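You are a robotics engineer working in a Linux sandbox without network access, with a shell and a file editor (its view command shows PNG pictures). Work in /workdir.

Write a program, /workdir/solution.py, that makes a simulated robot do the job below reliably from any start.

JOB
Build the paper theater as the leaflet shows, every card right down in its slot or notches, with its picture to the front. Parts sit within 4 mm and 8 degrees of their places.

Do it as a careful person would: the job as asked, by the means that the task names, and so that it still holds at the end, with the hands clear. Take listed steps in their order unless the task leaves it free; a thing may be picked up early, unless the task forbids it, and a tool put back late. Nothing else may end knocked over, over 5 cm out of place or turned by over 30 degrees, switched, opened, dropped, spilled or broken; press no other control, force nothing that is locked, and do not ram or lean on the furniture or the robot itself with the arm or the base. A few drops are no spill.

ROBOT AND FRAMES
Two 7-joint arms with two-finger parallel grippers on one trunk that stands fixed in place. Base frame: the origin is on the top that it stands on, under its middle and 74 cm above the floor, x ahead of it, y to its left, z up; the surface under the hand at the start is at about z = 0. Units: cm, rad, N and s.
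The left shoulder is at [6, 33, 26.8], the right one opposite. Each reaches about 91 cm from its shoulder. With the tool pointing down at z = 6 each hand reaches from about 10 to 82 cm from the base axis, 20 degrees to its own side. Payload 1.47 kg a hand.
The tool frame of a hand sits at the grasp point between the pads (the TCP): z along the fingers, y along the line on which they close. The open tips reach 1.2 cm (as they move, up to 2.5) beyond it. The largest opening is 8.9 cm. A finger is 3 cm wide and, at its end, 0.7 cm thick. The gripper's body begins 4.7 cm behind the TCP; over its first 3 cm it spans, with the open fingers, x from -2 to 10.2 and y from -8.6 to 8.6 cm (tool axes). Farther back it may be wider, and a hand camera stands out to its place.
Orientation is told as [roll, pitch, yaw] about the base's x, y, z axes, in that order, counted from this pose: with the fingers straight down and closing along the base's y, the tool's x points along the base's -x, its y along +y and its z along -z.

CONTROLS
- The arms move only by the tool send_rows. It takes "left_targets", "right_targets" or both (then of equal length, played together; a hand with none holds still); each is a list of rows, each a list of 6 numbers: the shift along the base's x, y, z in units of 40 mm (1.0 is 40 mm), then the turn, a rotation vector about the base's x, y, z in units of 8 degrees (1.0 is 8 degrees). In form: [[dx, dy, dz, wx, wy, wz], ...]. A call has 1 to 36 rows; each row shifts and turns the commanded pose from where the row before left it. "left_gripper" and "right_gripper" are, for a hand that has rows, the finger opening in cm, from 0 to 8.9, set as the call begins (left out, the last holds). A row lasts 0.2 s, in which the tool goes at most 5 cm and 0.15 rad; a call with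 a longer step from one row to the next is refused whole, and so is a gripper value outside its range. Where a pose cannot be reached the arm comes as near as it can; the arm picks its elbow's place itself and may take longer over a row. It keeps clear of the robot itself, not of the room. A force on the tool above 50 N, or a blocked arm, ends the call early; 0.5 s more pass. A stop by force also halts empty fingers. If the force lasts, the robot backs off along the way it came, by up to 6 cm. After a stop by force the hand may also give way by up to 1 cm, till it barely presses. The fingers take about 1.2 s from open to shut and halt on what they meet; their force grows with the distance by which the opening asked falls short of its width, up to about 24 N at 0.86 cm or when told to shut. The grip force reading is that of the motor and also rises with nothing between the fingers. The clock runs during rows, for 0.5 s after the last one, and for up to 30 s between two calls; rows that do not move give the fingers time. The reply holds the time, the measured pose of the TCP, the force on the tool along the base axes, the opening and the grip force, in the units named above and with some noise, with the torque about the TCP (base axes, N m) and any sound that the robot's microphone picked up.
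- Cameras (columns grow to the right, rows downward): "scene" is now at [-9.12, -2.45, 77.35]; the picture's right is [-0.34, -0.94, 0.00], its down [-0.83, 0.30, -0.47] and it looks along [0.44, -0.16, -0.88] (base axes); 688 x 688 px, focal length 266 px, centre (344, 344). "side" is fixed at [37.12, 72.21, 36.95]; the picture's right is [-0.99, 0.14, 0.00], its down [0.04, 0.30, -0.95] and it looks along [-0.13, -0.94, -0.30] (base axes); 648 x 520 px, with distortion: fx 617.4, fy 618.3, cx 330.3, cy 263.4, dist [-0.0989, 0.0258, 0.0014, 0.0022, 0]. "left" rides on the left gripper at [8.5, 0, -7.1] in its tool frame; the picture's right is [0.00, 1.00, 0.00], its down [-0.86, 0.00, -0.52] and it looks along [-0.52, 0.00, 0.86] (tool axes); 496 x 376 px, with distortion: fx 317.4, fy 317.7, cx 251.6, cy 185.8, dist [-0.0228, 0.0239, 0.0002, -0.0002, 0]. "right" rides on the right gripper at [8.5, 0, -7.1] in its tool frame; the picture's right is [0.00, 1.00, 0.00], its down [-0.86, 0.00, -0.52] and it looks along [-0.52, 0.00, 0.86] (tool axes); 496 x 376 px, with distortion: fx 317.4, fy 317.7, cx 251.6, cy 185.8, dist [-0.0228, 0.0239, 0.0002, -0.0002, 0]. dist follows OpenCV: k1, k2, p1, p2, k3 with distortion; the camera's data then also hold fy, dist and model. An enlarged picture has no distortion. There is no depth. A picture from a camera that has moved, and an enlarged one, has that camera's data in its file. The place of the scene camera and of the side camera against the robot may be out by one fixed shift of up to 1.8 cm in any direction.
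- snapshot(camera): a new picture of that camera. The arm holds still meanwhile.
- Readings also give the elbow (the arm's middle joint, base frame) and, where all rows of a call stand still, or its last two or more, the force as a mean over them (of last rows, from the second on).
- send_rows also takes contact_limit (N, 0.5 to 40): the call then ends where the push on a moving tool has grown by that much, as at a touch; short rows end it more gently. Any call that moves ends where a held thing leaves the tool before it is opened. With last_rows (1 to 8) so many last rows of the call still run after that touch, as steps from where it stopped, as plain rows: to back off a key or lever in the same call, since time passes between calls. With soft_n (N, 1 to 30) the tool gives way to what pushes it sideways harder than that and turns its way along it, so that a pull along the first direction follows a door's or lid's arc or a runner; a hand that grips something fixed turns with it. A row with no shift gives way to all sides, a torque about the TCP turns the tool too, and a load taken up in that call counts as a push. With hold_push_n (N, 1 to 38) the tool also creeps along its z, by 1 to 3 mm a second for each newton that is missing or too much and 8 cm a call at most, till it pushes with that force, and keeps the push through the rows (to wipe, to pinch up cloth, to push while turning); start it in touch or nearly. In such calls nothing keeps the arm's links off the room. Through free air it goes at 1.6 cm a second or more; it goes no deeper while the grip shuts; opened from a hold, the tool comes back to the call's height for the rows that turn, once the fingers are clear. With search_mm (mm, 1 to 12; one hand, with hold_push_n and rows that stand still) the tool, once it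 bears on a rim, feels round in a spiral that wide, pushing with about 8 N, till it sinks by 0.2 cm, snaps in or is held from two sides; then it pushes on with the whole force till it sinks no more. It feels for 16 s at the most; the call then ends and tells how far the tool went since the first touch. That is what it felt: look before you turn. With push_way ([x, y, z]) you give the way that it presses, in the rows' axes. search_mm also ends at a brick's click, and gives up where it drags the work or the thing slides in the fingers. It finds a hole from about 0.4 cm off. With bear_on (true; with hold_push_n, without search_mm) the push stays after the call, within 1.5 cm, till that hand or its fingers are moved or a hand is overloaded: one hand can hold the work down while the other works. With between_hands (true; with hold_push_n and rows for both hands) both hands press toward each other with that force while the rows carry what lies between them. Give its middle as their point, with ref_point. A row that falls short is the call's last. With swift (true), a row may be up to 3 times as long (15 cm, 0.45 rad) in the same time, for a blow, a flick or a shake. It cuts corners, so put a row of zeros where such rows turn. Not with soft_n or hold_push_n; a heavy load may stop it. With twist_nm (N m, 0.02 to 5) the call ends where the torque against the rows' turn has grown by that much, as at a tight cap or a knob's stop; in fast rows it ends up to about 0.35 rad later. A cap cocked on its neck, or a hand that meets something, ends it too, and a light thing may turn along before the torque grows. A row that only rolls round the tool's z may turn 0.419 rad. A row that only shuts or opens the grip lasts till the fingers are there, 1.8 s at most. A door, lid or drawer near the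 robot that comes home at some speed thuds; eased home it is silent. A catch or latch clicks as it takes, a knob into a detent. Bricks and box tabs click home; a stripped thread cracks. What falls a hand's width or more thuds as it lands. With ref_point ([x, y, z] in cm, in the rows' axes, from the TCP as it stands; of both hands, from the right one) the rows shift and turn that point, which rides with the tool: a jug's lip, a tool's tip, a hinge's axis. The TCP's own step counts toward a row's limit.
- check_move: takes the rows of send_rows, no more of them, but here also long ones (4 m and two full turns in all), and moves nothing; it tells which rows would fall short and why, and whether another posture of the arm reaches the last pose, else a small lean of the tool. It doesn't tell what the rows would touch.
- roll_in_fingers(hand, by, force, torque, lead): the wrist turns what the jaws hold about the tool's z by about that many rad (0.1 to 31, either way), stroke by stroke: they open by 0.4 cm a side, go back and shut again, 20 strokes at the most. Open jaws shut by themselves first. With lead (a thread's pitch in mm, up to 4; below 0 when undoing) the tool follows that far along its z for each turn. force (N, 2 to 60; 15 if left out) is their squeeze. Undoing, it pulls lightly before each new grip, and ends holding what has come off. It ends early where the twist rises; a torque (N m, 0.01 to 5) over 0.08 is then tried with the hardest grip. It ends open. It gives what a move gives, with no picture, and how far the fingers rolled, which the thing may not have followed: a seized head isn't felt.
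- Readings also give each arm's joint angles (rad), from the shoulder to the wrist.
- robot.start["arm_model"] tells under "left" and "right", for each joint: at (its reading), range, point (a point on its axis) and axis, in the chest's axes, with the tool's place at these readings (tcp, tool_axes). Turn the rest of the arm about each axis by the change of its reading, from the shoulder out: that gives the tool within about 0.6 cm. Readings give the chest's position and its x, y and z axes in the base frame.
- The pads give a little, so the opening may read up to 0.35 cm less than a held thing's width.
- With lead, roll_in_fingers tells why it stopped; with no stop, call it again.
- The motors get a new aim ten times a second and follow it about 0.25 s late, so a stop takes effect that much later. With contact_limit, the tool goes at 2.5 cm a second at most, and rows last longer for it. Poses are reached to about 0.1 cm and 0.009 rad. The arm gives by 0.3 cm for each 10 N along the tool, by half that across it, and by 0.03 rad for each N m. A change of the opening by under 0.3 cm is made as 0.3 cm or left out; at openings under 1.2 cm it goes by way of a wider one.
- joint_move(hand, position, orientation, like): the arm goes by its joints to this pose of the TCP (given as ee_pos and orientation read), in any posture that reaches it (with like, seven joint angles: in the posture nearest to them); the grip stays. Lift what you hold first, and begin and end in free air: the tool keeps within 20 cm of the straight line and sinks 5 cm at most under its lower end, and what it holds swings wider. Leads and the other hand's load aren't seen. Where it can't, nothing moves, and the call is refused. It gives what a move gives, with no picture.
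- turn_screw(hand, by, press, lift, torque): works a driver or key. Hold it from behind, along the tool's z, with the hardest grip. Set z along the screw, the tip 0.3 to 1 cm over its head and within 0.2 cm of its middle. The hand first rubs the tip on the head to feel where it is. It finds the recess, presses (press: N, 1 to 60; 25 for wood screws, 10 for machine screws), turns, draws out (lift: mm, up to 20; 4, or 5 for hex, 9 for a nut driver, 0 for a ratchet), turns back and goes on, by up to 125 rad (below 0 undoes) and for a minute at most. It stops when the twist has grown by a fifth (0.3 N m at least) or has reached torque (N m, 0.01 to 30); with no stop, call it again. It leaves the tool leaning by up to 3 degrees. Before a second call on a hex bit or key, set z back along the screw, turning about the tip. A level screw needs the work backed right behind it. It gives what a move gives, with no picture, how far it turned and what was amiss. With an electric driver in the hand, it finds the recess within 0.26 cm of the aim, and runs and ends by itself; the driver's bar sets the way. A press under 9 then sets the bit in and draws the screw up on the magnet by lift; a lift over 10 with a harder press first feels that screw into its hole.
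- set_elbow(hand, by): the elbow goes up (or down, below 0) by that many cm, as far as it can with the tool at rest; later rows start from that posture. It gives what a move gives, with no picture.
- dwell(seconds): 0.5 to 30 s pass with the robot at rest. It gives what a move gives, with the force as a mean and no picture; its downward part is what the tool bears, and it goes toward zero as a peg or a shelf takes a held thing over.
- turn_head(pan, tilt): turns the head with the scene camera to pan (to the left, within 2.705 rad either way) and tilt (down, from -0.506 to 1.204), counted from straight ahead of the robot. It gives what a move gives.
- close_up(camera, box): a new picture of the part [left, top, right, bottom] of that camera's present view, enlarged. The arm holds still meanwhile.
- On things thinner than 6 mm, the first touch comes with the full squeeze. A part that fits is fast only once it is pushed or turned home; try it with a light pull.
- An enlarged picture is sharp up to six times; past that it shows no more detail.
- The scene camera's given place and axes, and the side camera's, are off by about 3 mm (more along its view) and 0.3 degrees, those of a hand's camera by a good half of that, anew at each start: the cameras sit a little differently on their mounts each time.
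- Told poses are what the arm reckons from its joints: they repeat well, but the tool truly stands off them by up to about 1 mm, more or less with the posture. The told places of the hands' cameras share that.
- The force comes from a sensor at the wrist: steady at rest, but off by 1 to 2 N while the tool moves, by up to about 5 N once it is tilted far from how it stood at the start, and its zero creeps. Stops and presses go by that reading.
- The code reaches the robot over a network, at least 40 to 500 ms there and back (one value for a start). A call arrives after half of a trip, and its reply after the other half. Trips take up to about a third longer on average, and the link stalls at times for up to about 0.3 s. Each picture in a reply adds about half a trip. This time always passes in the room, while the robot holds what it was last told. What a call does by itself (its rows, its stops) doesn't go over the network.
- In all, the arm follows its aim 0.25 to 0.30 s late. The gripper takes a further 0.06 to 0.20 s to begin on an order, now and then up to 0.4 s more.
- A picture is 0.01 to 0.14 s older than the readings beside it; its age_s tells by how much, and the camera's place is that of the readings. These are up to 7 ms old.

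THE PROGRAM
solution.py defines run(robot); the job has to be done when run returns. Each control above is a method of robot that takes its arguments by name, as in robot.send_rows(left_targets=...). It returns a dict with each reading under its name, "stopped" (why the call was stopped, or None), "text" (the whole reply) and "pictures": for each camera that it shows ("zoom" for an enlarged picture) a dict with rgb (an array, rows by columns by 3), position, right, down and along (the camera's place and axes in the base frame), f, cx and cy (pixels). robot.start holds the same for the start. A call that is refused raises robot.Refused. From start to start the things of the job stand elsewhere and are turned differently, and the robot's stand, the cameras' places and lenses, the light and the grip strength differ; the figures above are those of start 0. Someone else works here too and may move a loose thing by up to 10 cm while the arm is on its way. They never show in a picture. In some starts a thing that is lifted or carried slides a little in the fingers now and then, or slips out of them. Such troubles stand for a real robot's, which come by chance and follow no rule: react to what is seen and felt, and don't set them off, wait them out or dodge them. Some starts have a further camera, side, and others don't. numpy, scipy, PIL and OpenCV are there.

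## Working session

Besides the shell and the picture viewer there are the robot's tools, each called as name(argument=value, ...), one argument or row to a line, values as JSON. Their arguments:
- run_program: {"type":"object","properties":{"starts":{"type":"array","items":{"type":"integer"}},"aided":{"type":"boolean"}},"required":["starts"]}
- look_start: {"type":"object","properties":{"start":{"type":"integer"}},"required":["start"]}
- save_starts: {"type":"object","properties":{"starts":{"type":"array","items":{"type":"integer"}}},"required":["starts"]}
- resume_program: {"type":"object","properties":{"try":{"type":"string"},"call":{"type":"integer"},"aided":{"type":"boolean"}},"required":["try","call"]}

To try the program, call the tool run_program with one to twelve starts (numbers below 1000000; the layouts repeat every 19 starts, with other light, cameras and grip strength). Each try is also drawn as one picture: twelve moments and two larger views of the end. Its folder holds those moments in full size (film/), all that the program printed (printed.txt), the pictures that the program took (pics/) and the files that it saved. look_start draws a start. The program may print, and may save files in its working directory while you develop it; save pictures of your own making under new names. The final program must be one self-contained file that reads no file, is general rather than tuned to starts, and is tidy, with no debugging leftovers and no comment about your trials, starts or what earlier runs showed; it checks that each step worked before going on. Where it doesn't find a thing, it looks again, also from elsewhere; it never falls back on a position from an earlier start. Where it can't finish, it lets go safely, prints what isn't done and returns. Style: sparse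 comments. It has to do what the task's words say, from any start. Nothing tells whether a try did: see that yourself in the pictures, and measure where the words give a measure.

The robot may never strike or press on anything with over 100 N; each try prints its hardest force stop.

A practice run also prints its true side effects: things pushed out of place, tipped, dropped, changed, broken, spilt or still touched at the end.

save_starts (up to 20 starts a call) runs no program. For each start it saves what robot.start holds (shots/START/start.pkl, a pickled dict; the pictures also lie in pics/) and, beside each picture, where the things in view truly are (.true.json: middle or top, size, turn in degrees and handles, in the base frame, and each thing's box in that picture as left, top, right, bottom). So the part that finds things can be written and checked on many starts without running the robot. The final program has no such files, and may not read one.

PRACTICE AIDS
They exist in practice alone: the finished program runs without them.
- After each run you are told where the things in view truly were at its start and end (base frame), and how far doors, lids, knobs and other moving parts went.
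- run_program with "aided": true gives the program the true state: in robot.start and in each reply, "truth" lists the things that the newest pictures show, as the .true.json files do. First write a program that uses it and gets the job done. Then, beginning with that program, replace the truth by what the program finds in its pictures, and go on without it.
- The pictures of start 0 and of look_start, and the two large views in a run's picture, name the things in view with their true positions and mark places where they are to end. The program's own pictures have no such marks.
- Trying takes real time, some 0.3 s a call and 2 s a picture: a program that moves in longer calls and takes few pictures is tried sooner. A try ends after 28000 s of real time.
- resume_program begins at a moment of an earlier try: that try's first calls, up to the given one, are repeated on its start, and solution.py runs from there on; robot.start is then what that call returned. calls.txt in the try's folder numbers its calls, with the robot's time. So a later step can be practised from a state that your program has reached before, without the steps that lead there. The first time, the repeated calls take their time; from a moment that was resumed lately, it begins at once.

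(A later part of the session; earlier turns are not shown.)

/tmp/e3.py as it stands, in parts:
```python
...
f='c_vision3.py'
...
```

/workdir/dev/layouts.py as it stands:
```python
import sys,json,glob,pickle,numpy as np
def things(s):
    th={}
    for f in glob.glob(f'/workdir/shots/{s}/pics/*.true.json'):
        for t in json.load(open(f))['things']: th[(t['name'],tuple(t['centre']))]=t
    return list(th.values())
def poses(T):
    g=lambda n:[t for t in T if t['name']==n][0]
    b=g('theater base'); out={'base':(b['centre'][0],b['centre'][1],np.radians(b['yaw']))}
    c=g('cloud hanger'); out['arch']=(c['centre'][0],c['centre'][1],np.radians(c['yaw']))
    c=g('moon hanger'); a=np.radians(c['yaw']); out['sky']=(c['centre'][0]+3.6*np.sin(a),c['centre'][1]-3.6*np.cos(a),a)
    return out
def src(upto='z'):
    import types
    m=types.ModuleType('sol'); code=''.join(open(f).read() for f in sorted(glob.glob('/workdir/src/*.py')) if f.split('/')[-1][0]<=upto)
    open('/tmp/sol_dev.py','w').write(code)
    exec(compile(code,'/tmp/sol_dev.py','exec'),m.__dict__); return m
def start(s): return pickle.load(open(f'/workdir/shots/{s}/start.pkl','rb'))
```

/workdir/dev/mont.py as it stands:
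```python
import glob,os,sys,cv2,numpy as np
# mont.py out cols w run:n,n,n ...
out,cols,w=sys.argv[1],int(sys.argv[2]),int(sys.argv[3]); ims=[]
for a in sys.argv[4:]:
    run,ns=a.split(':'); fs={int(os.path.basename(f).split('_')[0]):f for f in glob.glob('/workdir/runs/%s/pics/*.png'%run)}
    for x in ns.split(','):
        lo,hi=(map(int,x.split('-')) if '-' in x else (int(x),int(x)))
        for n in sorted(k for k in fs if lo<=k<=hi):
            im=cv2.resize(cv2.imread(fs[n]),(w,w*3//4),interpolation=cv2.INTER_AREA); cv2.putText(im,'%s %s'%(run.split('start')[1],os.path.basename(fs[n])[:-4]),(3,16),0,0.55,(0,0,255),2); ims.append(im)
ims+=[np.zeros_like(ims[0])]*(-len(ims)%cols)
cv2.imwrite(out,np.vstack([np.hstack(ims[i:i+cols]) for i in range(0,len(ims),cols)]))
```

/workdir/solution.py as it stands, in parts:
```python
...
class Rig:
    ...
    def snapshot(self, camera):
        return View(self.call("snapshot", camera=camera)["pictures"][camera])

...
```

View /tmp/m.png

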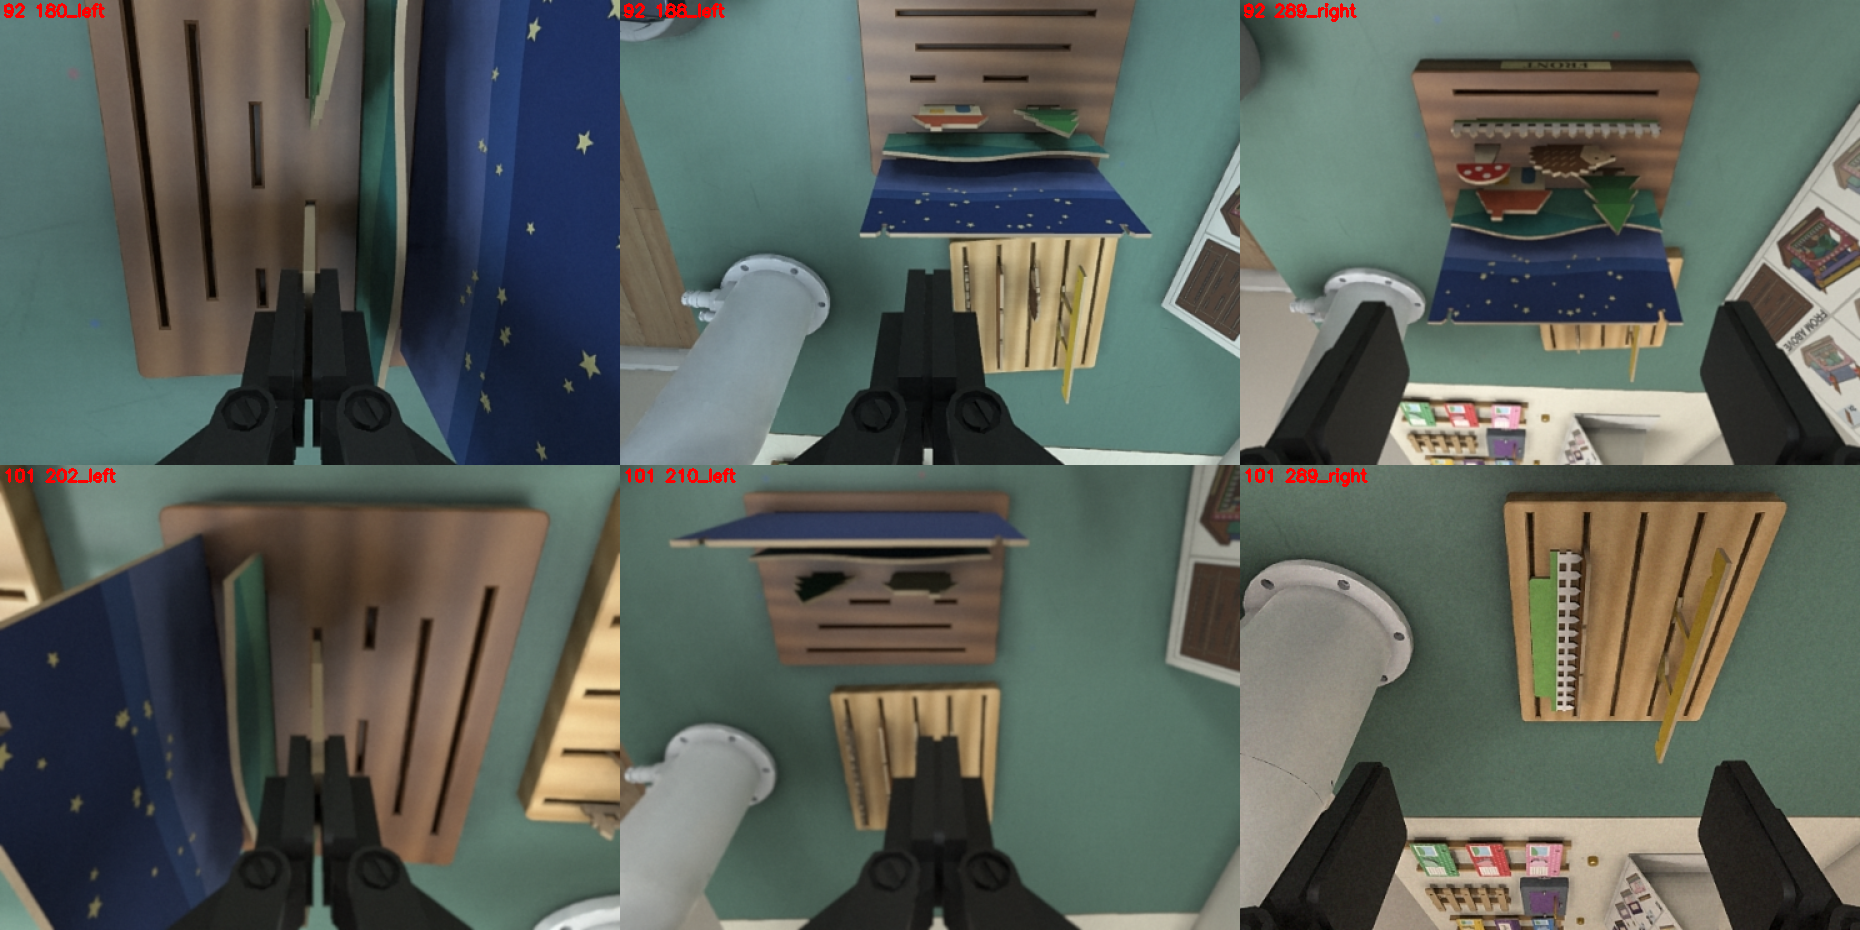

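```bash
cd /workdir; cat dev/t_rim.py dev/lib0.py dev/rl.py | head -120; cat runs/047_start92/pics/289_right.json; cat dev/track.py
```

```text
import sys; sys.path.insert(0,'dev')
from rl import *
S=src(); base,hs,cards=S.make_kit(); byname={c.name:c for c in cards}
if len(sys.argv)>1 and sys.argv[1]!='-': S.PALE[:]=eval(sys.argv[1])
def fp(p): return '(%.2f %.2f %.2f°)' % (p[0, 3], p[1, 3], np.degrees(S.yaw_of(p)))
for run in ['029_start0','029_start3','029_start4','029_start5','029_start8','029_start45']:
    R=Run(run); done=set(); good=None; out=[]
    for f in R.fits:
        if f[0]!='board' or f[2]!='base' or f[1] in done: continue
        if len(f[5])>=9 and f[7][1]>0.9 and f[7][2]>25 and R.pics[f[1]]['cam']!='zoom' and len(f[5])<11: good=S.levelled(f[7][0])
        if len(f[5])<10 or len(done)>6: continue
        done.add(f[1]); v=R.fitview(S,f); cs=[(byname[n],l) for n,l in f[5]]
        a=S.fit_board(v,base,good,cs,0); b=S.fit_board(v,base,good@S.planar(0.8,-0.9,0.04),cs,1.5); c=S.fit_board(v,base,good@S.planar(4,3,0.2),cs,1.5); d=S.fit_board(v,base,good@S.planar(1,1,0.0),cs,0)
        print(run[4:],len(cs),R.pics[f[1]]['cam'][:4],'q%.2f n%d'%a[1:],fp(S.inverse(good)@a.pose),'| q%.2f'%b[1],fp(S.inverse(a.pose)@b.pose),'| far q%.2f n%d q%.2f'%(*c[1:],d[1]))
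import numpy as np, cv2, pickle, math
from scipy.spatial.transform import Rotation as Rot
R0=np.diag([-1.,1,-1])
def Rz(a): return Rot.from_rotvec([0,0,a]).as_matrix()
def Ry(a): return Rot.from_rotvec([0,a,0]).as_matrix()
def Rx(a): return Rot.from_rotvec([a,0,0]).as_matrix()
def toolR(yaw,lean=0.): return Rz(yaw)@Ry(lean)@R0
D=math.radians
class Bot:
    def __init__(s,robot):
        s.r=robot; s.last=robot.start; s.n=0; s.log=[]
    def call(s,name,**k):
        r=getattr(s.r,name)(**k); s.n+=1
        if 'left_ee_pos' in r: s.last=r
        s.log.append((s.n,name,k,r))
        return r
    def pose(s,h):
        return np.array(s.last[h+'_ee_pos']), Rot.from_euler('xyz',s.last[h+'_orientation']).as_matrix()@R0
    def move(s,h,p=None,R=None,turn=None,grip=None,step=4.,hold=1,**k):
        p0,Ra=s.pose(h)
        p=p0 if p is None else np.array(p,float); R=Ra if R is None else R
        w=Rot.from_matrix(R@Ra.T).as_rotvec() if turn is None else np.array([0,0,turn])
        n=max(1,int(math.ceil(max(np.linalg.norm(p-p0)/step,np.linalg.norm(w)/0.14))))
        rows=[list((p-p0)/4/n)+list(w/D(8)/n)]*n+[[0]*6]*hold
        while rows:
            a={h+'_targets':[[float(x) for x in r] for r in rows[:36]]}; rows=rows[36:]
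            if grip is not None: a[h+'_gripper']=grip
            r=s.call('send_rows',**a,**k)
            if r['stopped']: print('stopped',r['stopped']); break
        pe,Re=s.pose(h)
        print(s.n,h,'to',np.round(p,2),'err',np.round(pe-p,2),round(Rot.from_matrix(Re@R.T).magnitude(),4),r[h+'_ft_force'],r[h+'_opening'],r[h+'_joint angles'])
        return r
    def snap(s,c): return s.call('snapshot',camera=c)['pictures'][c]
    def zoom(s,c,box): return s.call('close_up',camera=c,box=[int(round(b)) for b in box])['pictures']['zoom']
    def save(s):
        pickle.dump(s.log,open('log.pkl','wb'))
def proj(p,X):
    d=np.asarray(X,float)-p['position']
    z=d@p['along']
    return np.stack([p['cx']+p['f']*(d@p['right'])/z, p['cy']+p.get('fy',p['f'])*(d@p['down'])/z],-1)
def look_pose(target,yaw,dist,lean=0.):
    R=toolR(yaw,lean); al=R@np.array([-0.517,0,0.856])
    return np.array(target)-al*dist-R@np.array([8.5,0,-7.1]),R
def truth(r,name): return [t for t in r['truth'] if t['name']==name]
import sys,glob,pickle,cv2,numpy as np
sys.path.insert(0,'/workdir/dev')
from layouts import *
from mont import mont
np.set_printoptions(precision=3,suppress=True,linewidth=220)
class Run:
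    def __init__(s,run):
        s.dir=(glob.glob(f'/workdir/runs/{run}') or glob.glob(f'/workdir/runs/{run}*'))[0].rstrip('/'); d=pickle.load(open(s.dir+'/log.pkl','rb')); s.__dict__.update(d)
        files=sorted((f for f in glob.glob(s.dir+'/pics/*.png') if not f.split('/')[-1].startswith('000_')),key=lambda f:int(f.split('/')[-1].split('_')[0]))
        s.pics={}; s.call={}; i=0; s.reading={}; last=s.start
        for n,name,k,r in s.log:
            if 'left_ee_pos' in r: last=r
            for c,p in r.get('pictures',{}).items():
                i+=1; s.pics[i]=dict(p,file=files[i-1],cam=c,n=n); s.reading[i]=last
    def pic(s,i):
        p=s.pics[i]; return dict(p,rgb=cv2.imread(p['file'])[:,:,::-1].copy())
    def at(s,n): return [i for i,p in s.pics.items() if p['n']==n][0]
    def fitview(s,S,f):
        v=S.View(s.pic(f[1])); v.pose=f[3]; v.clear=np.unpackbits(f[-1])[:v.clear.size].reshape(v.clear.shape); return v
{"position": [25.93, 12.95, 29.98], "right": [0.9969, 0.0785, -0.0034], "down": [0.0566, -0.6875, 0.724], "along": [0.0545, -0.722, -0.6897], "f": 317.4, "cx": 251.6, "cy": 185.8, "fy": 317.7, "dist": [-0.0228, 0.0239, 0.0002, -0.0002, 0], "model": "radial", "age_s": 0.09}import sys; sys.path.insert(0,'/workdir/dev')
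import pickle,numpy as np
# track.py RUN from to name...
d=pickle.load(open('/workdir/runs/%s/log.pkl'%sys.argv[1],'rb')); a,b=map(int,sys.argv[2:4])
for name in sys.argv[4:]:
    last=[]; out=[]
    for n,c,k,r in d['log']:
        if a<=n<=b:
            for t in r.get('truth',[]):
                if t['name'].startswith(name):
                    v=np.r_[t['centre'],t['yaw']/10,t['tilt']/10]
                    if not any(np.abs(v-l).max()<0.25 for l in last[-(2 if name in('card holder','notched') else 1):]): last.append(v); out.append('#%d %s y%d t%d'%(n,t['centre'],t['yaw'],t['tilt']))
    print(name,' | '.join(out[:25]))
```

```bash
cd /workdir; cat > dev/calls.py <<'E'
import sys,glob,os
d='/workdir/runs/'+sys.argv[1]; a,b=map(int,sys.argv[2:4])
pics=sorted((os.path.basename(f)[:-4] for f in glob.glob(d+'/pics/*.png') if not os.path.basename(f).startswith('000')),key=lambda f:int(f.split('_')[0]))
i=0; out=[]
for l in open(d+'/calls.txt'):
    w=l.split(); n=int(w[0]); t=w[3]
    if t in('snapshot','close_up'): t='['+pics[i]+']'; i+=1
    if a<=n<=b: out.append('%d:%s:%s'%(n,w[1],t.replace('send_rows','r').replace('joint_move','J')))
print(' '.join(out))
E
python3 dev/calls.py 047_start92 135 260; python3 dev/calls.py 047_start101 135 200
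cat > /tmp/snap.py <<'E'
def run(robot):
    r = robot.snapshot(camera="scene")
    for t in r.get("truth", []):
        if t["name"].startswith(("cottage", "theater base", "pine")):
            print(t["name"], t["centre"], t["yaw"], t["tilt"])
E
cp /tmp/snap.py solution.py
```

```text
135:291.4:[164_left] 136:298.5:r 137:298.6:[167_left] 138:301.0:r 139:302.8:r 140:304.4:r 141:306.4:r 142:308.2:J 143:309.0:r 144:309.1:[174_zoom] 145:311.5:J 146:312.3:r 147:312.3:[177_left] 148:319.8:r 149:319.8:[180_left] 150:323.7:r 151:325.1:r 152:326.3:r 153:327.9:r 154:329.3:r 155:331.4:r 156:333.6:J 157:333.7:[188_left] 158:341.3:r 159:346.1:r 160:347.5:r 161:348.9:r 162:351.4:r 163:353.8:J 164:356.2:J 165:358.8:J 166:358.8:[198_right] 167:366.1:r 168:366.1:[201_right] 169:368.4:r 170:370.0:r 171:371.6:r 172:373.6:r 173:375.7:J 174:376.4:r 175:376.6:[208_zoom] 176:378.9:J 177:379.7:r 178:379.8:[211_right] 179:387.2:r 180:387.2:[214_right] 181:393.3:r 182:394.4:r 183:396.0:r 184:397.8:r 185:400.4:r 186:402.4:J 187:405.1:J 188:408.8:J 189:408.9:[224_left] 190:415.9:r 191:416.0:[226_left] 192:418.6:r 193:420.2:r 194:421.8:r 195:423.8:r 196:425.7:J 197:426.5:r 198:426.5:[233_zoom] 199:428.8:J 200:429.6:r 201:429.7:[236_left] 202:437.1:r 203:437.2:[239_left] 204:440.9:r 205:442.4:r 206:443.6:r 207:444.8:r 208:447.7:r 209:449.2:r 210:450.4:r 211:451.6:r 212:457.2:r 213:458.4:r 214:459.9:r 215:461.7:r 216:464.0:r 217:466.2:J 218:468.6:J 219:472.0:J 220:472.1:[257_right] 221:479.5:r 222:479.6:[259_right] 223:481.6:r 224:483.0:r 225:484.6:r 226:486.7:r 227:488.7:J 228:489.5:r 229:489.5:[267_zoom] 230:492.0:J 231:492.8:r 232:492.9:[270_right] 233:500.1:r 234:500.2:[272_right] 235:504.0:r 236:508.8:r 237:510.4:r 238:512.0:r 239:513.8:r 240:515.8:J 241:517.8:J 242:517.9:[281_zoom] 243:520.4:r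 244:522.6:J 245:524.8:J 246:525.5:r 247:525.6:[286_right] 248:527.3:J 249:528.1:r 250:528.1:[289_right] 251:529.9:J 252:530.6:r 253:530.7:[292_right] 254:532.8:r 255:535.0:J 256:537.3:J 257:540.0:J 258:540.0:[297_left] 259:546.7:r 260:546.7:[300_left]
135:301.4:J 136:303.6:J 137:306.8:J 138:306.9:[168_left] 139:314.3:r 140:314.4:[171_left] 141:316.8:r 142:318.3:r 143:319.9:r 144:322.0:r 145:323.5:J 146:324.4:r 147:324.5:[178_zoom] 148:327.4:J 149:328.2:r 150:328.4:[181_left] 151:335.9:r 152:336.1:[184_left] 153:339.6:r 154:341.6:r 155:343.6:r 156:344.9:r 157:346.2:r 158:348.4:r 159:350.3:r 160:351.4:r 161:353.5:r 162:356.1:J 163:357.0:r 164:357.1:[197_zoom] 165:359.9:J 166:360.8:r 167:360.9:[200_left] 168:368.5:r 169:368.9:[202_left] 170:372.8:r 171:374.1:r 172:375.8:r 173:377.3:r 174:379.2:r 175:382.0:J 176:382.1:[210_left] 177:389.9:r 178:395.0:r 179:396.5:r 180:398.0:r 181:399.8:r 182:402.2:J 183:404.7:J 184:408.4:J 185:408.5:[220_right] 186:415.9:r 187:416.0:[222_right] 188:418.4:r 189:420.2:r 190:422.1:r 191:424.2:r 192:426.3:J 193:427.2:r 194:427.3:[230_zoom] 195:430.8:J 196:431.7:r 197:431.8:[233_right] 198:439.4:r 199:439.5:[235_right] 200:445.7:r
```

resume_program(
  try="047_start92",
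  call=163,
  aided=true,
)

```text
start 92: the program ran to its end; ended at 354 s after 1 calls; force stops 0; side effects: none; picture: runs/048_start92/film.png
truly, at the start (base frame, cm): theater base middle [27.5, -7.1, 1.1], turned -176.0 degrees; night sky card middle [43.4, -30.4, 7.5], turned -81.0 degrees; hill card middle [30.6, 22.1, 4.3], turned -103.0 degrees; pine tree card middle [36.8, -36.7, 5.2], turned -81.0 degrees; cottage card middle [22.7, 19.8, 4.4], turned -103.0 degrees; hedgehog card middle [35.3, -27.3, 3.2], turned -81.0 degrees; toadstool card middle [24.7, 28.6, 3.6], turned -103.0 degrees; fence card middle [28.9, -32.7, 2.4], turned -81.0 degrees; stage arch middle [34.4, 21.3, 7.5], turned -103.0 degrees; notched rail middle [20.1, 24.5, 2.2], turned -103.0 degrees; notched rail middle [32.5, -32.1, 2.2], turned -81.0 degrees; moon hanger middle [39.6, -31.0, 4.0], turned -81.0 degrees; cloud hanger middle [27.1, 22.9, 3.3], turned -103.0 degrees; card holder middle [27.1, 22.9, 0.9], turned -103.0 degrees; mini mister middle [38.3, 43.5, 4.1], turned -90.0 degrees; leaflet middle [61.4, -9.3, 13.3], turned -89.0 degrees
truly, at the end (base frame, cm): theater base middle [27.6, -7.1, 1.1], turned -176.0 degrees; night sky card middle [28.1, -13.2, 7.7], turned -176.0 degrees; hill card middle [27.9, -10.7, 4.5], turned -176.0 degrees; pine tree card middle [32.3, -7.9, 5.4], turned -176.0 degrees; cottage card middle [24.3, -8.6, 4.6], turned -176.0 degrees; hedgehog card middle [35.3, -27.3, 3.2], turned -81.0 degrees; toadstool card middle [24.7, 28.6, 3.6], turned -103.0 degrees; fence card middle [28.9, -32.7, 2.4], turned -81.0 degrees; stage arch middle [34.4, 21.3, 7.5], turned -103.0 degrees; notched rail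 middle [20.1, 24.5, 2.2], turned -103.0 degrees; notched rail middle [32.5, -32.1, 2.2], turned -81.0 degrees; moon hanger middle [39.6, -31.0, 4.0], turned -81.0 degrees; cloud hanger middle [27.1, 22.9, 3.3], turned -103.0 degrees; black dauber middle [45.3, 43.5, 3.9], turned -105.0 degrees; mini mister middle [38.3, 43.5, 4.1], turned -90.0 degrees; pink dauber middle [45.3, 50.5, 3.9], turned -65.0 degrees
theater base [27.6, -7.1, 1.1] -176.0 0
pine tree card [32.3, -7.9, 5.4] -176.0 0
cottage card [24.3, -8.6, 4.6] -176.0 0
```

resume_program(
  try="047_start92",
  call=254,
  aided=true,
)

```text
start 92: the program ran to its end; ended at 533 s after 1 calls; force stops 0; side effects: none; picture: runs/049_start92/film.png
truly, at the start (base frame, cm): theater base middle [27.5, -7.1, 1.1], turned -176.0 degrees; night sky card middle [43.4, -30.4, 7.5], turned -81.0 degrees; hill card middle [30.6, 22.1, 4.3], turned -103.0 degrees; pine tree card middle [36.8, -36.7, 5.2], turned -81.0 degrees; cottage card middle [22.7, 19.8, 4.4], turned -103.0 degrees; hedgehog card middle [35.3, -27.3, 3.2], turned -81.0 degrees; toadstool card middle [24.7, 28.6, 3.6], turned -103.0 degrees; fence card middle [28.9, -32.7, 2.4], turned -81.0 degrees; stage arch middle [34.4, 21.3, 7.5], turned -103.0 degrees; notched rail middle [20.1, 24.5, 2.2], turned -103.0 degrees; notched rail middle [32.5, -32.1, 2.2], turned -81.0 degrees; moon hanger middle [39.6, -31.0, 4.0], turned -81.0 degrees; cloud hanger middle [27.1, 22.9, 3.3], turned -103.0 degrees; card holder middle [27.1, 22.9, 0.9], turned -103.0 degrees; mini mister middle [38.3, 43.5, 4.1], turned -90.0 degrees; leaflet middle [61.4, -9.3, 13.3], turned -89.0 degrees
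truly, at the end (base frame, cm): theater base middle [27.6, -7.1, 1.1], turned -176.0 degrees; night sky card middle [28.1, -13.1, 7.7], turned -176.0 degrees; hill card middle [27.9, -10.7, 4.5], turned -176.0 degrees; pine tree card middle [32.3, -7.9, 5.4], turned -176.0 degrees; cottage card middle [24.3, -8.5, 4.6], turned -176.0 degrees; hedgehog card middle [28.8, -5.8, 3.4], turned -175.0 degrees; toadstool card middle [21.9, -6.3, 3.8], turned -176.0 degrees; fence card middle [27.3, -3.5, 2.6], turned -175.0 degrees; stage arch middle [34.4, 21.3, 7.5], turned -103.0 degrees; notched rail middle [20.1, 24.5, 2.2], turned -103.0 degrees; notched rail middle [32.5, -32.1, 2.2], turned -81.0 degrees; moon hanger middle [39.6, -31.0, 4.0], turned -81.0 degrees; cloud hanger middle [27.1, 22.9, 3.3], turned -103.0 degrees; card holder middle [27.1, 22.9, 0.9], turned -103.0 degrees; card holder middle [36.0, -31.6, 0.9], turned -81.0 degrees; leaflet middle [61.4, -9.3, 13.3], turned -89.0 degrees
theater base [27.6, -7.1, 1.1] -176.0 0
pine tree card [32.3, -7.9, 5.4] -176.0 0
cottage card [24.3, -8.5, 4.6] -176.0 0
```

```bash
cd /workdir; python3 dev/calls.py 047_start92 260 400
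```

```text
260:546.7:[300_left] 261:549.6:r 262:551.4:r 263:553.0:r 264:555.0:r 265:558.9:J 266:560.0:J 267:561.2:J 268:562.0:r 269:562.1:[309_zoom] 270:567.0:J 271:568.6:J 272:569.9:J 273:570.7:r 274:570.8:[314_left] 275:578.0:r 276:578.1:[317_left] 277:581.2:r 278:582.5:r 279:583.7:r 280:584.8:r 281:587.4:r 282:588.6:r 283:589.9:r 284:591.1:r 285:594.1:r 286:598.6:r 287:600.2:r 288:601.8:r 289:603.0:r 290:605.5:r 291:607.7:J 292:607.8:[333_left] 293:615.2:r 294:615.3:[336_left] 295:617.3:r 296:618.7:r 297:620.3:r 298:622.3:r 299:624.9:J 300:625.9:J 301:626.9:J 302:627.7:r 303:627.8:[345_zoom] 304:631.7:J 305:632.5:r 306:632.5:[348_left] 307:635.8:r 308:635.8:[350_left] 309:642.7:r 310:644.3:r 311:645.9:r 312:646.8:r 313:649.3:r 314:652.4:J 315:654.2:J 316:656.0:J 317:659.0:J 318:659.0:[361_right] 319:666.5:r 320:666.5:[363_right] 321:668.6:r 322:670.2:r 323:671.7:r 324:673.7:r 325:675.5:J 326:676.3:r 327:676.4:[370_zoom] 328:677.9:J 329:678.7:r 330:678.8:[373_right] 331:682.0:r 332:682.1:[375_right] 333:687.8:r 334:690.6:r 335:692.1:r 336:693.8:r 337:694.7:r 338:696.3:r 339:698.3:J 340:698.3:[384_right] 341:705.2:r 342:705.2:[386_right] 343:708.1:r 344:709.9:r 345:711.4:r 346:713.4:r 347:715.7:J 348:716.4:r 349:716.5:[393_zoom] 350:721.2:J 351:722.0:r 352:722.1:[396_right] 353:726.1:r 354:726.1:[399_right] 355:731.8:r 356:733.4:r 357:735.0:r 358:736.0:r 359:737.7:r 360:740.6:J 361:740.7:[406_right] 362:748.5:r 363:748.6:[408_right] 364:751.5:r 365:753.2:r 366:754.8:r 367:757.6:r 368:759.7:J 369:760.5:r 370:760.5:[415_zoom] 371:765.9:J 372:766.7:r 373:766.7:[419_right] 374:770.4:r 375:770.4:[421_right] 376:776.1:r 377:777.7:r 378:779.3:r 379:780.2:r 380:782.4:J 381:784.3:J 382:784.4:[428_zoom] 383:786.7:r 384:788.9:J 385:791.0:J 386:791.9:r 387:791.9:[433_right] 388:793.6:J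 389:794.4:r 390:794.5:[436_right] 391:796.3:J 392:797.1:r 393:797.1:[439_right] 394:800.5:r 395:802.4:J 396:802.5:[442_right] 397:808.0:r 398:809.4:r 399:811.1:r 400:812.5:r
```

resume_program(
  try="047_start92",
  call=291,
  aided=true,
)

```text
start 92: the program ran to its end; ended at 608 s after 1 calls; force stops 0; side effects: none; picture: runs/050_start92/film.png
truly, at the start (base frame, cm): theater base middle [27.5, -7.1, 1.1], turned -176.0 degrees; night sky card middle [43.4, -30.4, 7.5], turned -81.0 degrees; hill card middle [30.6, 22.1, 4.3], turned -103.0 degrees; pine tree card middle [36.8, -36.7, 5.2], turned -81.0 degrees; cottage card middle [22.7, 19.8, 4.4], turned -103.0 degrees; hedgehog card middle [35.3, -27.3, 3.2], turned -81.0 degrees; toadstool card middle [24.7, 28.6, 3.6], turned -103.0 degrees; fence card middle [28.9, -32.7, 2.4], turned -81.0 degrees; stage arch middle [34.4, 21.3, 7.5], turned -103.0 degrees; notched rail middle [20.1, 24.5, 2.2], turned -103.0 degrees; notched rail middle [32.5, -32.1, 2.2], turned -81.0 degrees; moon hanger middle [39.6, -31.0, 4.0], turned -81.0 degrees; cloud hanger middle [27.1, 22.9, 3.3], turned -103.0 degrees; card holder middle [27.1, 22.9, 0.9], turned -103.0 degrees; mini mister middle [38.3, 43.5, 4.1], turned -90.0 degrees; leaflet middle [61.4, -9.3, 13.3], turned -89.0 degrees
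truly, at the end (base frame, cm): theater base middle [27.6, -7.1, 1.1], turned -175.0 degrees; night sky card middle [28.1, -13.1, 7.7], turned -175.0 degrees; hill card middle [27.9, -10.7, 4.5], turned -176.0 degrees; pine tree card middle [32.3, -7.9, 5.4], turned -176.0 degrees; cottage card middle [24.3, -8.5, 4.6], turned -175.0 degrees; hedgehog card middle [28.8, -5.8, 3.4], turned -175.0 degrees; toadstool card middle [21.9, -6.3, 3.8], turned -176.0 degrees; fence card middle [27.3, -3.5, 2.6], turned -175.0 degrees; stage arch middle [27.1, -1.1, 7.7], turned -175.0 degrees; notched rail middle [20.1, 24.5, 2.2], turned -103.0 degrees; notched rail middle [32.5, -32.1, 2.2], turned -81.0 degrees; moon hanger middle [39.6, -31.0, 4.0], turned -81.0 degrees; cloud hanger middle [27.1, 22.9, 3.3], turned -103.0 degrees; card holder middle [27.1, 22.9, 0.9], turned -103.0 degrees; dauber cap middle [24.3, 43.5, 1.0], turned 90.0 degrees; stamp scrubber middle [31.3, 43.5, 3.1], turned -60.0 degrees
theater base [27.6, -7.1, 1.1] -175.0 0
pine tree card [32.3, -7.9, 5.4] -176.0 0
cottage card [24.3, -8.5, 4.6] -175.0 0
```

resume_program(
  try="047_start92",
  call=393,
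  aided=true,
)

```text
start 92: the program ran to its end; ended at 797 s after 1 calls; force stops 0; side effects: none; picture: runs/051_start92/film.png
truly, at the start (base frame, cm): theater base middle [27.5, -7.1, 1.1], turned -176.0 degrees; night sky card middle [43.4, -30.4, 7.5], turned -81.0 degrees; hill card middle [30.6, 22.1, 4.3], turned -103.0 degrees; pine tree card middle [36.8, -36.7, 5.2], turned -81.0 degrees; cottage card middle [22.7, 19.8, 4.4], turned -103.0 degrees; hedgehog card middle [35.3, -27.3, 3.2], turned -81.0 degrees; toadstool card middle [24.7, 28.6, 3.6], turned -103.0 degrees; fence card middle [28.9, -32.7, 2.4], turned -81.0 degrees; stage arch middle [34.4, 21.3, 7.5], turned -103.0 degrees; notched rail middle [20.1, 24.5, 2.2], turned -103.0 degrees; notched rail middle [32.5, -32.1, 2.2], turned -81.0 degrees; moon hanger middle [39.6, -31.0, 4.0], turned -81.0 degrees; cloud hanger middle [27.1, 22.9, 3.3], turned -103.0 degrees; card holder middle [27.1, 22.9, 0.9], turned -103.0 degrees; mini mister middle [38.3, 43.5, 4.1], turned -90.0 degrees; leaflet middle [61.4, -9.3, 13.3], turned -89.0 degrees
truly, at the end (base frame, cm): theater base middle [27.6, -7.1, 1.1], turned -176.0 degrees; night sky card middle [28.1, -13.1, 7.7], turned -176.0 degrees; hill card middle [27.9, -10.7, 4.5], turned -176.0 degrees; pine tree card middle [32.3, -7.9, 5.4], turned -176.0 degrees; cottage card middle [23.8, -8.6, 4.9], turned -176.0 degrees; hedgehog card middle [28.8, -5.8, 3.4], turned -175.0 degrees; toadstool card middle [21.9, -6.3, 3.8], turned -176.0 degrees; fence card middle [27.4, -3.5, 2.6], turned -175.0 degrees; stage arch middle [27.2, -1.1, 7.7], turned -176.0 degrees; notched rail middle [35.6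, -6.5, 14.2], turned -86.0 degrees; notched rail middle [19.7, -7.7, 14.2], turned -86.0 degrees; moon hanger middle [27.9, -9.5, 12.8], turned -176.0 degrees; cloud hanger middle [27.5, -4.7, 13.5], turned -176.0 degrees; card holder middle [27.1, 22.9, 0.9], turned -103.0 degrees; card holder middle [36.0, -31.6, 0.9], turned -81.0 degrees; dauber cap middle [24.3, 57.5, 1.0], turned 90.0 degrees
theater base [27.6, -7.1, 1.1] -176.0 0
pine tree card [32.3, -7.9, 5.4] -176.0 0
cottage card [23.8, -8.6, 4.9] -176.0 9
```

```bash
cd /workdir; python3 dev/mont.py /tmp/m.png 3 620 047_start92:428,433,436,439,442,450
```

```text
(no output)
```

View /tmp/m.png

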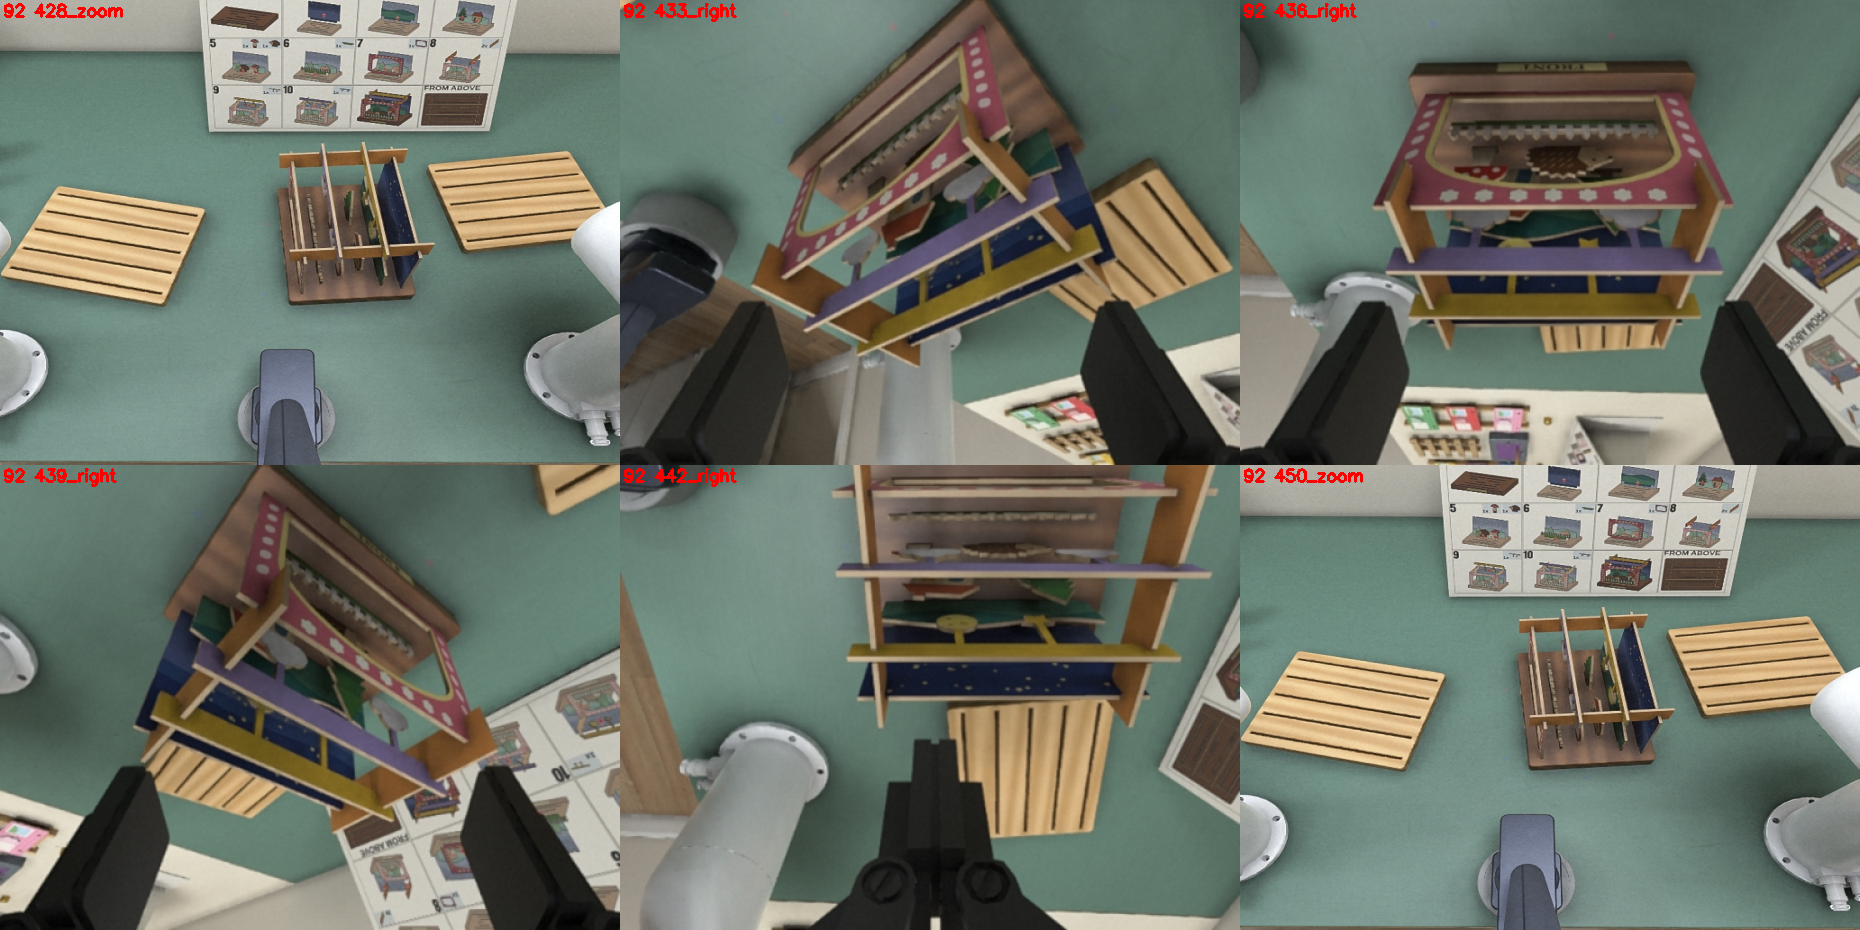

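```bash
cd /workdir; python3 dev/mont.py /tmp/m.png 4 496 047_start92:348,350,373,375,396,399,419,421
```

```text
(no output)
```

View /tmp/m.png

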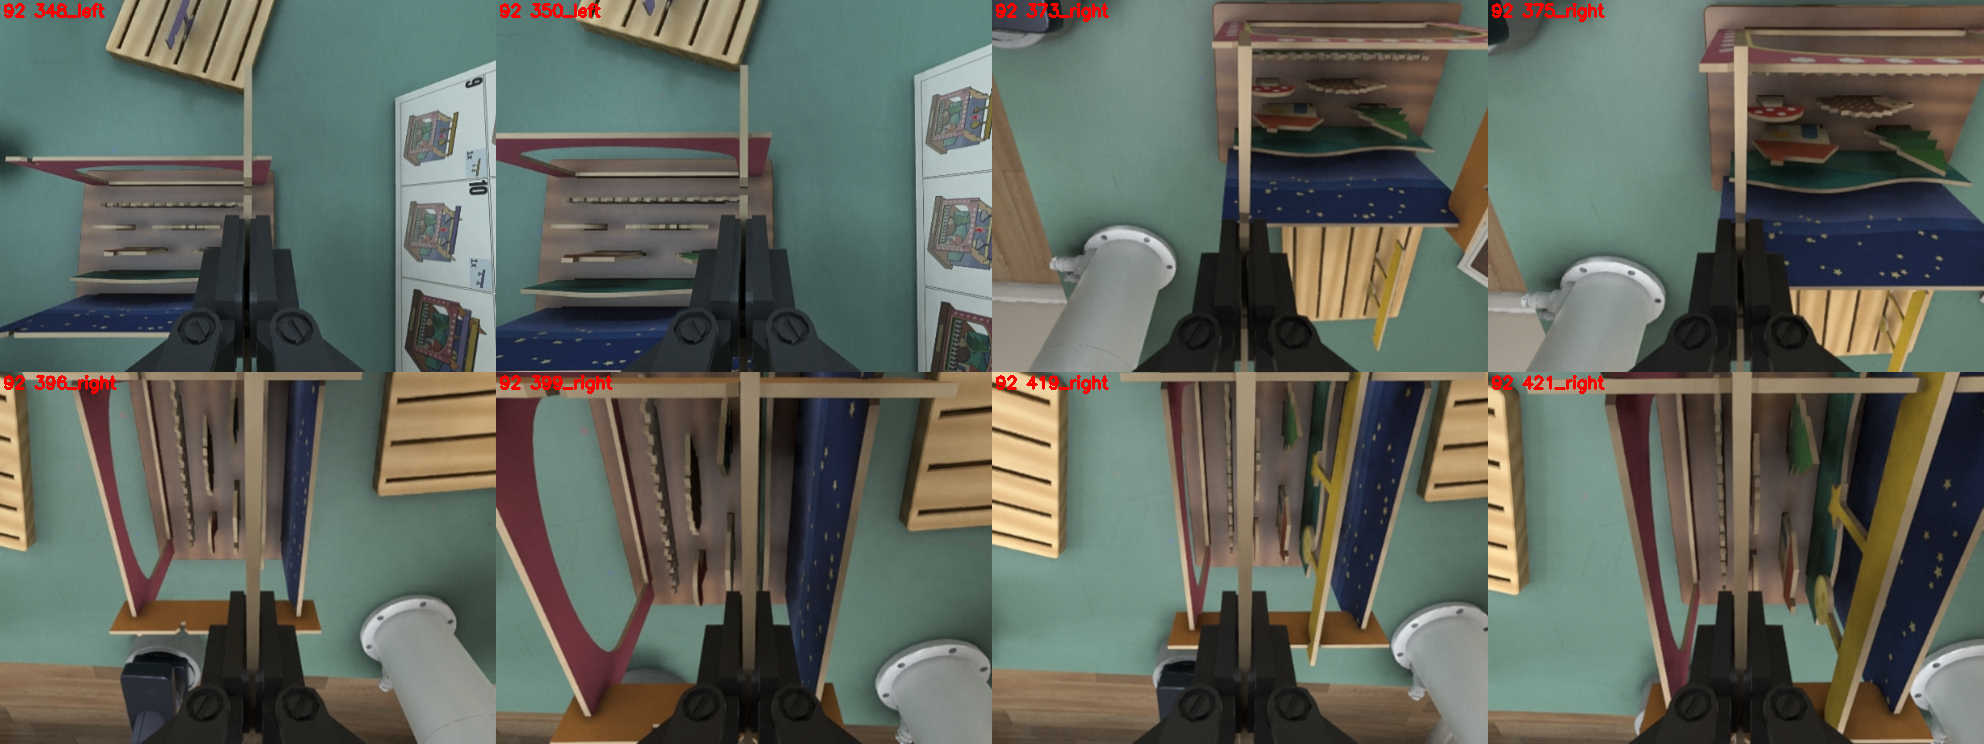

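resume_program(
  try="047_start92",
  call=339,
  aided=true,
)

```text
start 92: the program ran to its end; ended at 698 s after 1 calls; force stops 0; side effects: none; picture: runs/052_start92/film.png
truly, at the start (base frame, cm): theater base middle [27.5, -7.1, 1.1], turned -176.0 degrees; night sky card middle [43.4, -30.4, 7.5], turned -81.0 degrees; hill card middle [30.6, 22.1, 4.3], turned -103.0 degrees; pine tree card middle [36.8, -36.7, 5.2], turned -81.0 degrees; cottage card middle [22.7, 19.8, 4.4], turned -103.0 degrees; hedgehog card middle [35.3, -27.3, 3.2], turned -81.0 degrees; toadstool card middle [24.7, 28.6, 3.6], turned -103.0 degrees; fence card middle [28.9, -32.7, 2.4], turned -81.0 degrees; stage arch middle [34.4, 21.3, 7.5], turned -103.0 degrees; notched rail middle [20.1, 24.5, 2.2], turned -103.0 degrees; notched rail middle [32.5, -32.1, 2.2], turned -81.0 degrees; moon hanger middle [39.6, -31.0, 4.0], turned -81.0 degrees; cloud hanger middle [27.1, 22.9, 3.3], turned -103.0 degrees; card holder middle [27.1, 22.9, 0.9], turned -103.0 degrees; mini mister middle [38.3, 43.5, 4.1], turned -90.0 degrees; leaflet middle [61.4, -9.3, 13.3], turned -89.0 degrees
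truly, at the end (base frame, cm): theater base middle [27.6, -7.1, 1.1], turned -176.0 degrees; night sky card middle [28.1, -13.1, 7.7], turned -176.0 degrees; hill card middle [27.9, -10.7, 4.5], turned -176.0 degrees; pine tree card middle [32.3, -7.9, 5.4], turned -176.0 degrees; cottage card middle [23.8, -8.6, 4.9], turned -176.0 degrees; hedgehog card middle [28.8, -5.8, 3.4], turned -175.0 degrees; toadstool card middle [21.9, -6.3, 3.8], turned -176.0 degrees; fence card middle [27.4, -3.5, 2.6], turned -175.0 degrees; stage arch middle [27.2, -1.1, 7.7], turned -176.0 degrees; notched rail middle [35.6, -6.4, 14.2], turned -85.0 degrees; notched rail middle [19.7, -7.7, 14.2], turned -86.0 degrees; moon hanger middle [39.6, -31.0, 4.0], turned -81.0 degrees; cloud hanger middle [27.1, 22.9, 3.3], turned -103.0 degrees; card holder middle [36.0, -31.6, 0.9], turned -81.0 degrees; leaflet middle [61.4, -9.3, 13.3], turned -89.0 degrees; dauber cap middle [24.3, 57.5, 1.0], turned 90.0 degrees
theater base [27.6, -7.1, 1.1] -176.0 0
pine tree card [32.3, -7.9, 5.4] -176.0 0
cottage card [23.8, -8.6, 4.9] -176.0 9
```

```bash
cd /workdir; python3 dev/calls.py 047_start101 640 800
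```

```text
640:1834.3:r 641:1835.7:r 642:1837.1:r 643:1838.4:r 644:1843.4:r 645:1844.7:r 646:1846.6:r 647:1848.5:r 648:1850.6:r 649:1852.5:J 650:1852.6:[714_right] 651:1860.3:r 652:1865.1:r 653:1866.5:r 654:1868.4:r 655:1872.0:J 656:1872.1:[721_zoom] 657:1874.8:r 658:1878.5:J 659:1879.3:r 660:1879.5:[725_right] 661:1885.6:J 662:1886.4:r 663:1886.6:[728_right] 664:1888.6:J 665:1889.5:r 666:1889.6:[731_right] 667:1891.8:r 668:1894.5:J 669:1897.3:J 670:1897.4:[735_left] 671:1904.2:r 672:1904.3:[737_left] 673:1907.3:r 674:1909.2:r 675:1911.0:r 676:1913.2:r 677:1914.9:J 678:1915.8:r 679:1915.9:[744_zoom] 680:1919.1:J 681:1920.0:r 682:1920.1:[747_left] 683:1927.6:r 684:1927.8:[749_left] 685:1931.7:r 686:1936.4:r 687:1938.1:r 688:1939.8:r 689:1941.1:r 690:1942.6:r 691:1945.5:J 692:1945.6:[757_left] 693:1953.2:r 694:1953.3:[759_left] 695:1955.5:r 696:1957.4:r 697:1959.1:r 698:1961.2:r 699:1962.7:J 700:1963.6:r 701:1963.7:[767_zoom] 702:1966.5:J 703:1968.2:r 704:1968.3:[770_left] 705:1971.7:r 706:1971.8:[772_left] 707:1979.2:r 708:1980.9:r 709:1982.6:r 710:1984.3:r 711:1985.4:r 712:1989.2:r 713:1991.8:J 714:1994.4:J 715:1998.1:J 716:1998.2:[782_right] 717:2005.8:r 718:2005.9:[784_right] 719:2008.1:r 720:2009.9:r 721:2011.6:r 722:2013.7:r 723:2015.8:J 724:2016.7:r 725:2016.8:[791_zoom] 726:2019.5:J 727:2020.4:r 728:2020.5:[794_right] 729:2023.9:r 730:2024.0:[796_right] 731:2031.0:r 732:2032.7:r 733:2034.5:r 734:2035.3:r 735:2037.2:r 736:2042.6:J 737:2042.7:[803_right] 738:2049.7:r 739:2049.8:[805_right] 740:2052.8:r 741:2054.7:r 742:2056.4:r 743:2058.5:r 744:2060.7:J 745:2061.6:r 746:2061.7:[812_zoom] 747:2067.0:J 748:2067.9:r 749:2068.0:[816_right] 750:2072.2:r 751:2072.3:[818_right] 752:2078.1:r 753:2079.8:r 754:2081.4:r 755:2082.5:r 756:2084.2:r 757:2086.5:J 758:2088.6:J 759:2091.9:J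 760:2092.0:[827_left] 761:2099.0:r 762:2099.1:[829_left] 763:2102.1:r 764:2103.9:r 765:2105.6:r 766:2107.7:r 767:2111.4:J 768:2112.3:r 769:2112.4:[836_zoom] 770:2117.8:J 771:2118.7:r 772:2118.8:[839_left] 773:2122.6:r 774:2122.7:[841_left] 775:2128.5:r 776:2130.2:r 777:2131.8:r 778:2132.9:r 779:2136.0:J 780:2138.9:J 781:2139.0:[848_zoom] 782:2141.6:r 783:2145.4:J 784:2146.3:r 785:2146.5:[852_right] 786:2152.7:J 787:2153.5:r 788:2153.6:[855_right] 789:2155.7:J 790:2156.6:r 791:2156.7:[858_right] 792:2159.7:J
```

resume_program(
  try="047_start92",
  call=334,
  aided=true,
)

```text
start 92: the program ran to its end; ended at 691 s after 1 calls; force stops 0; side effects: theater rail is still touched; picture: runs/053_start92/film.png
truly, at the start (base frame, cm): theater base middle [27.5, -7.1, 1.1], turned -176.0 degrees; night sky card middle [43.4, -30.4, 7.5], turned -81.0 degrees; hill card middle [30.6, 22.1, 4.3], turned -103.0 degrees; pine tree card middle [36.8, -36.7, 5.2], turned -81.0 degrees; cottage card middle [22.7, 19.8, 4.4], turned -103.0 degrees; hedgehog card middle [35.3, -27.3, 3.2], turned -81.0 degrees; toadstool card middle [24.7, 28.6, 3.6], turned -103.0 degrees; fence card middle [28.9, -32.7, 2.4], turned -81.0 degrees; stage arch middle [34.4, 21.3, 7.5], turned -103.0 degrees; notched rail middle [20.1, 24.5, 2.2], turned -103.0 degrees; notched rail middle [32.5, -32.1, 2.2], turned -81.0 degrees; moon hanger middle [39.6, -31.0, 4.0], turned -81.0 degrees; cloud hanger middle [27.1, 22.9, 3.3], turned -103.0 degrees; card holder middle [27.1, 22.9, 0.9], turned -103.0 degrees; mini mister middle [38.3, 43.5, 4.1], turned -90.0 degrees; leaflet middle [61.4, -9.3, 13.3], turned -89.0 degrees
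truly, at the end (base frame, cm): theater base middle [27.6, -7.1, 1.1], turned -176.0 degrees; night sky card middle [28.1, -13.0, 7.7], turned -176.0 degrees; hill card middle [27.9, -10.7, 4.5], turned -176.0 degrees; pine tree card middle [32.3, -7.9, 5.4], turned -176.0 degrees; cottage card middle [23.8, -8.6, 4.9], turned -176.0 degrees; hedgehog card middle [28.8, -5.8, 3.4], turned -175.0 degrees; toadstool card middle [21.9, -6.3, 3.8], turned -176.0 degrees; fence card middle [27.4, -3.5, 2.6], turned -175.0 degrees; stage arch middle [27.2, -1.1, 7.7], turned -176.0 degrees; notched rail middle [35.6, -6.4, 14.2], turned -85.0 degrees; notched rail middle [19.7, -7.7, 14.2], turned -86.0 degrees; moon hanger middle [39.6, -31.0, 4.0], turned -81.0 degrees; cloud hanger middle [27.1, 22.9, 3.3], turned -103.0 degrees; card holder middle [36.0, -31.6, 0.9], turned -81.0 degrees; card holder middle [27.1, 22.9, 0.9], turned -103.0 degrees; leaflet middle [61.4, -9.3, 13.3], turned -89.0 degrees
theater base [27.6, -7.1, 1.1] -176.0 0
pine tree card [32.3, -7.9, 5.4] -176.0 0
cottage card [23.8, -8.6, 4.9] -176.0 9
```

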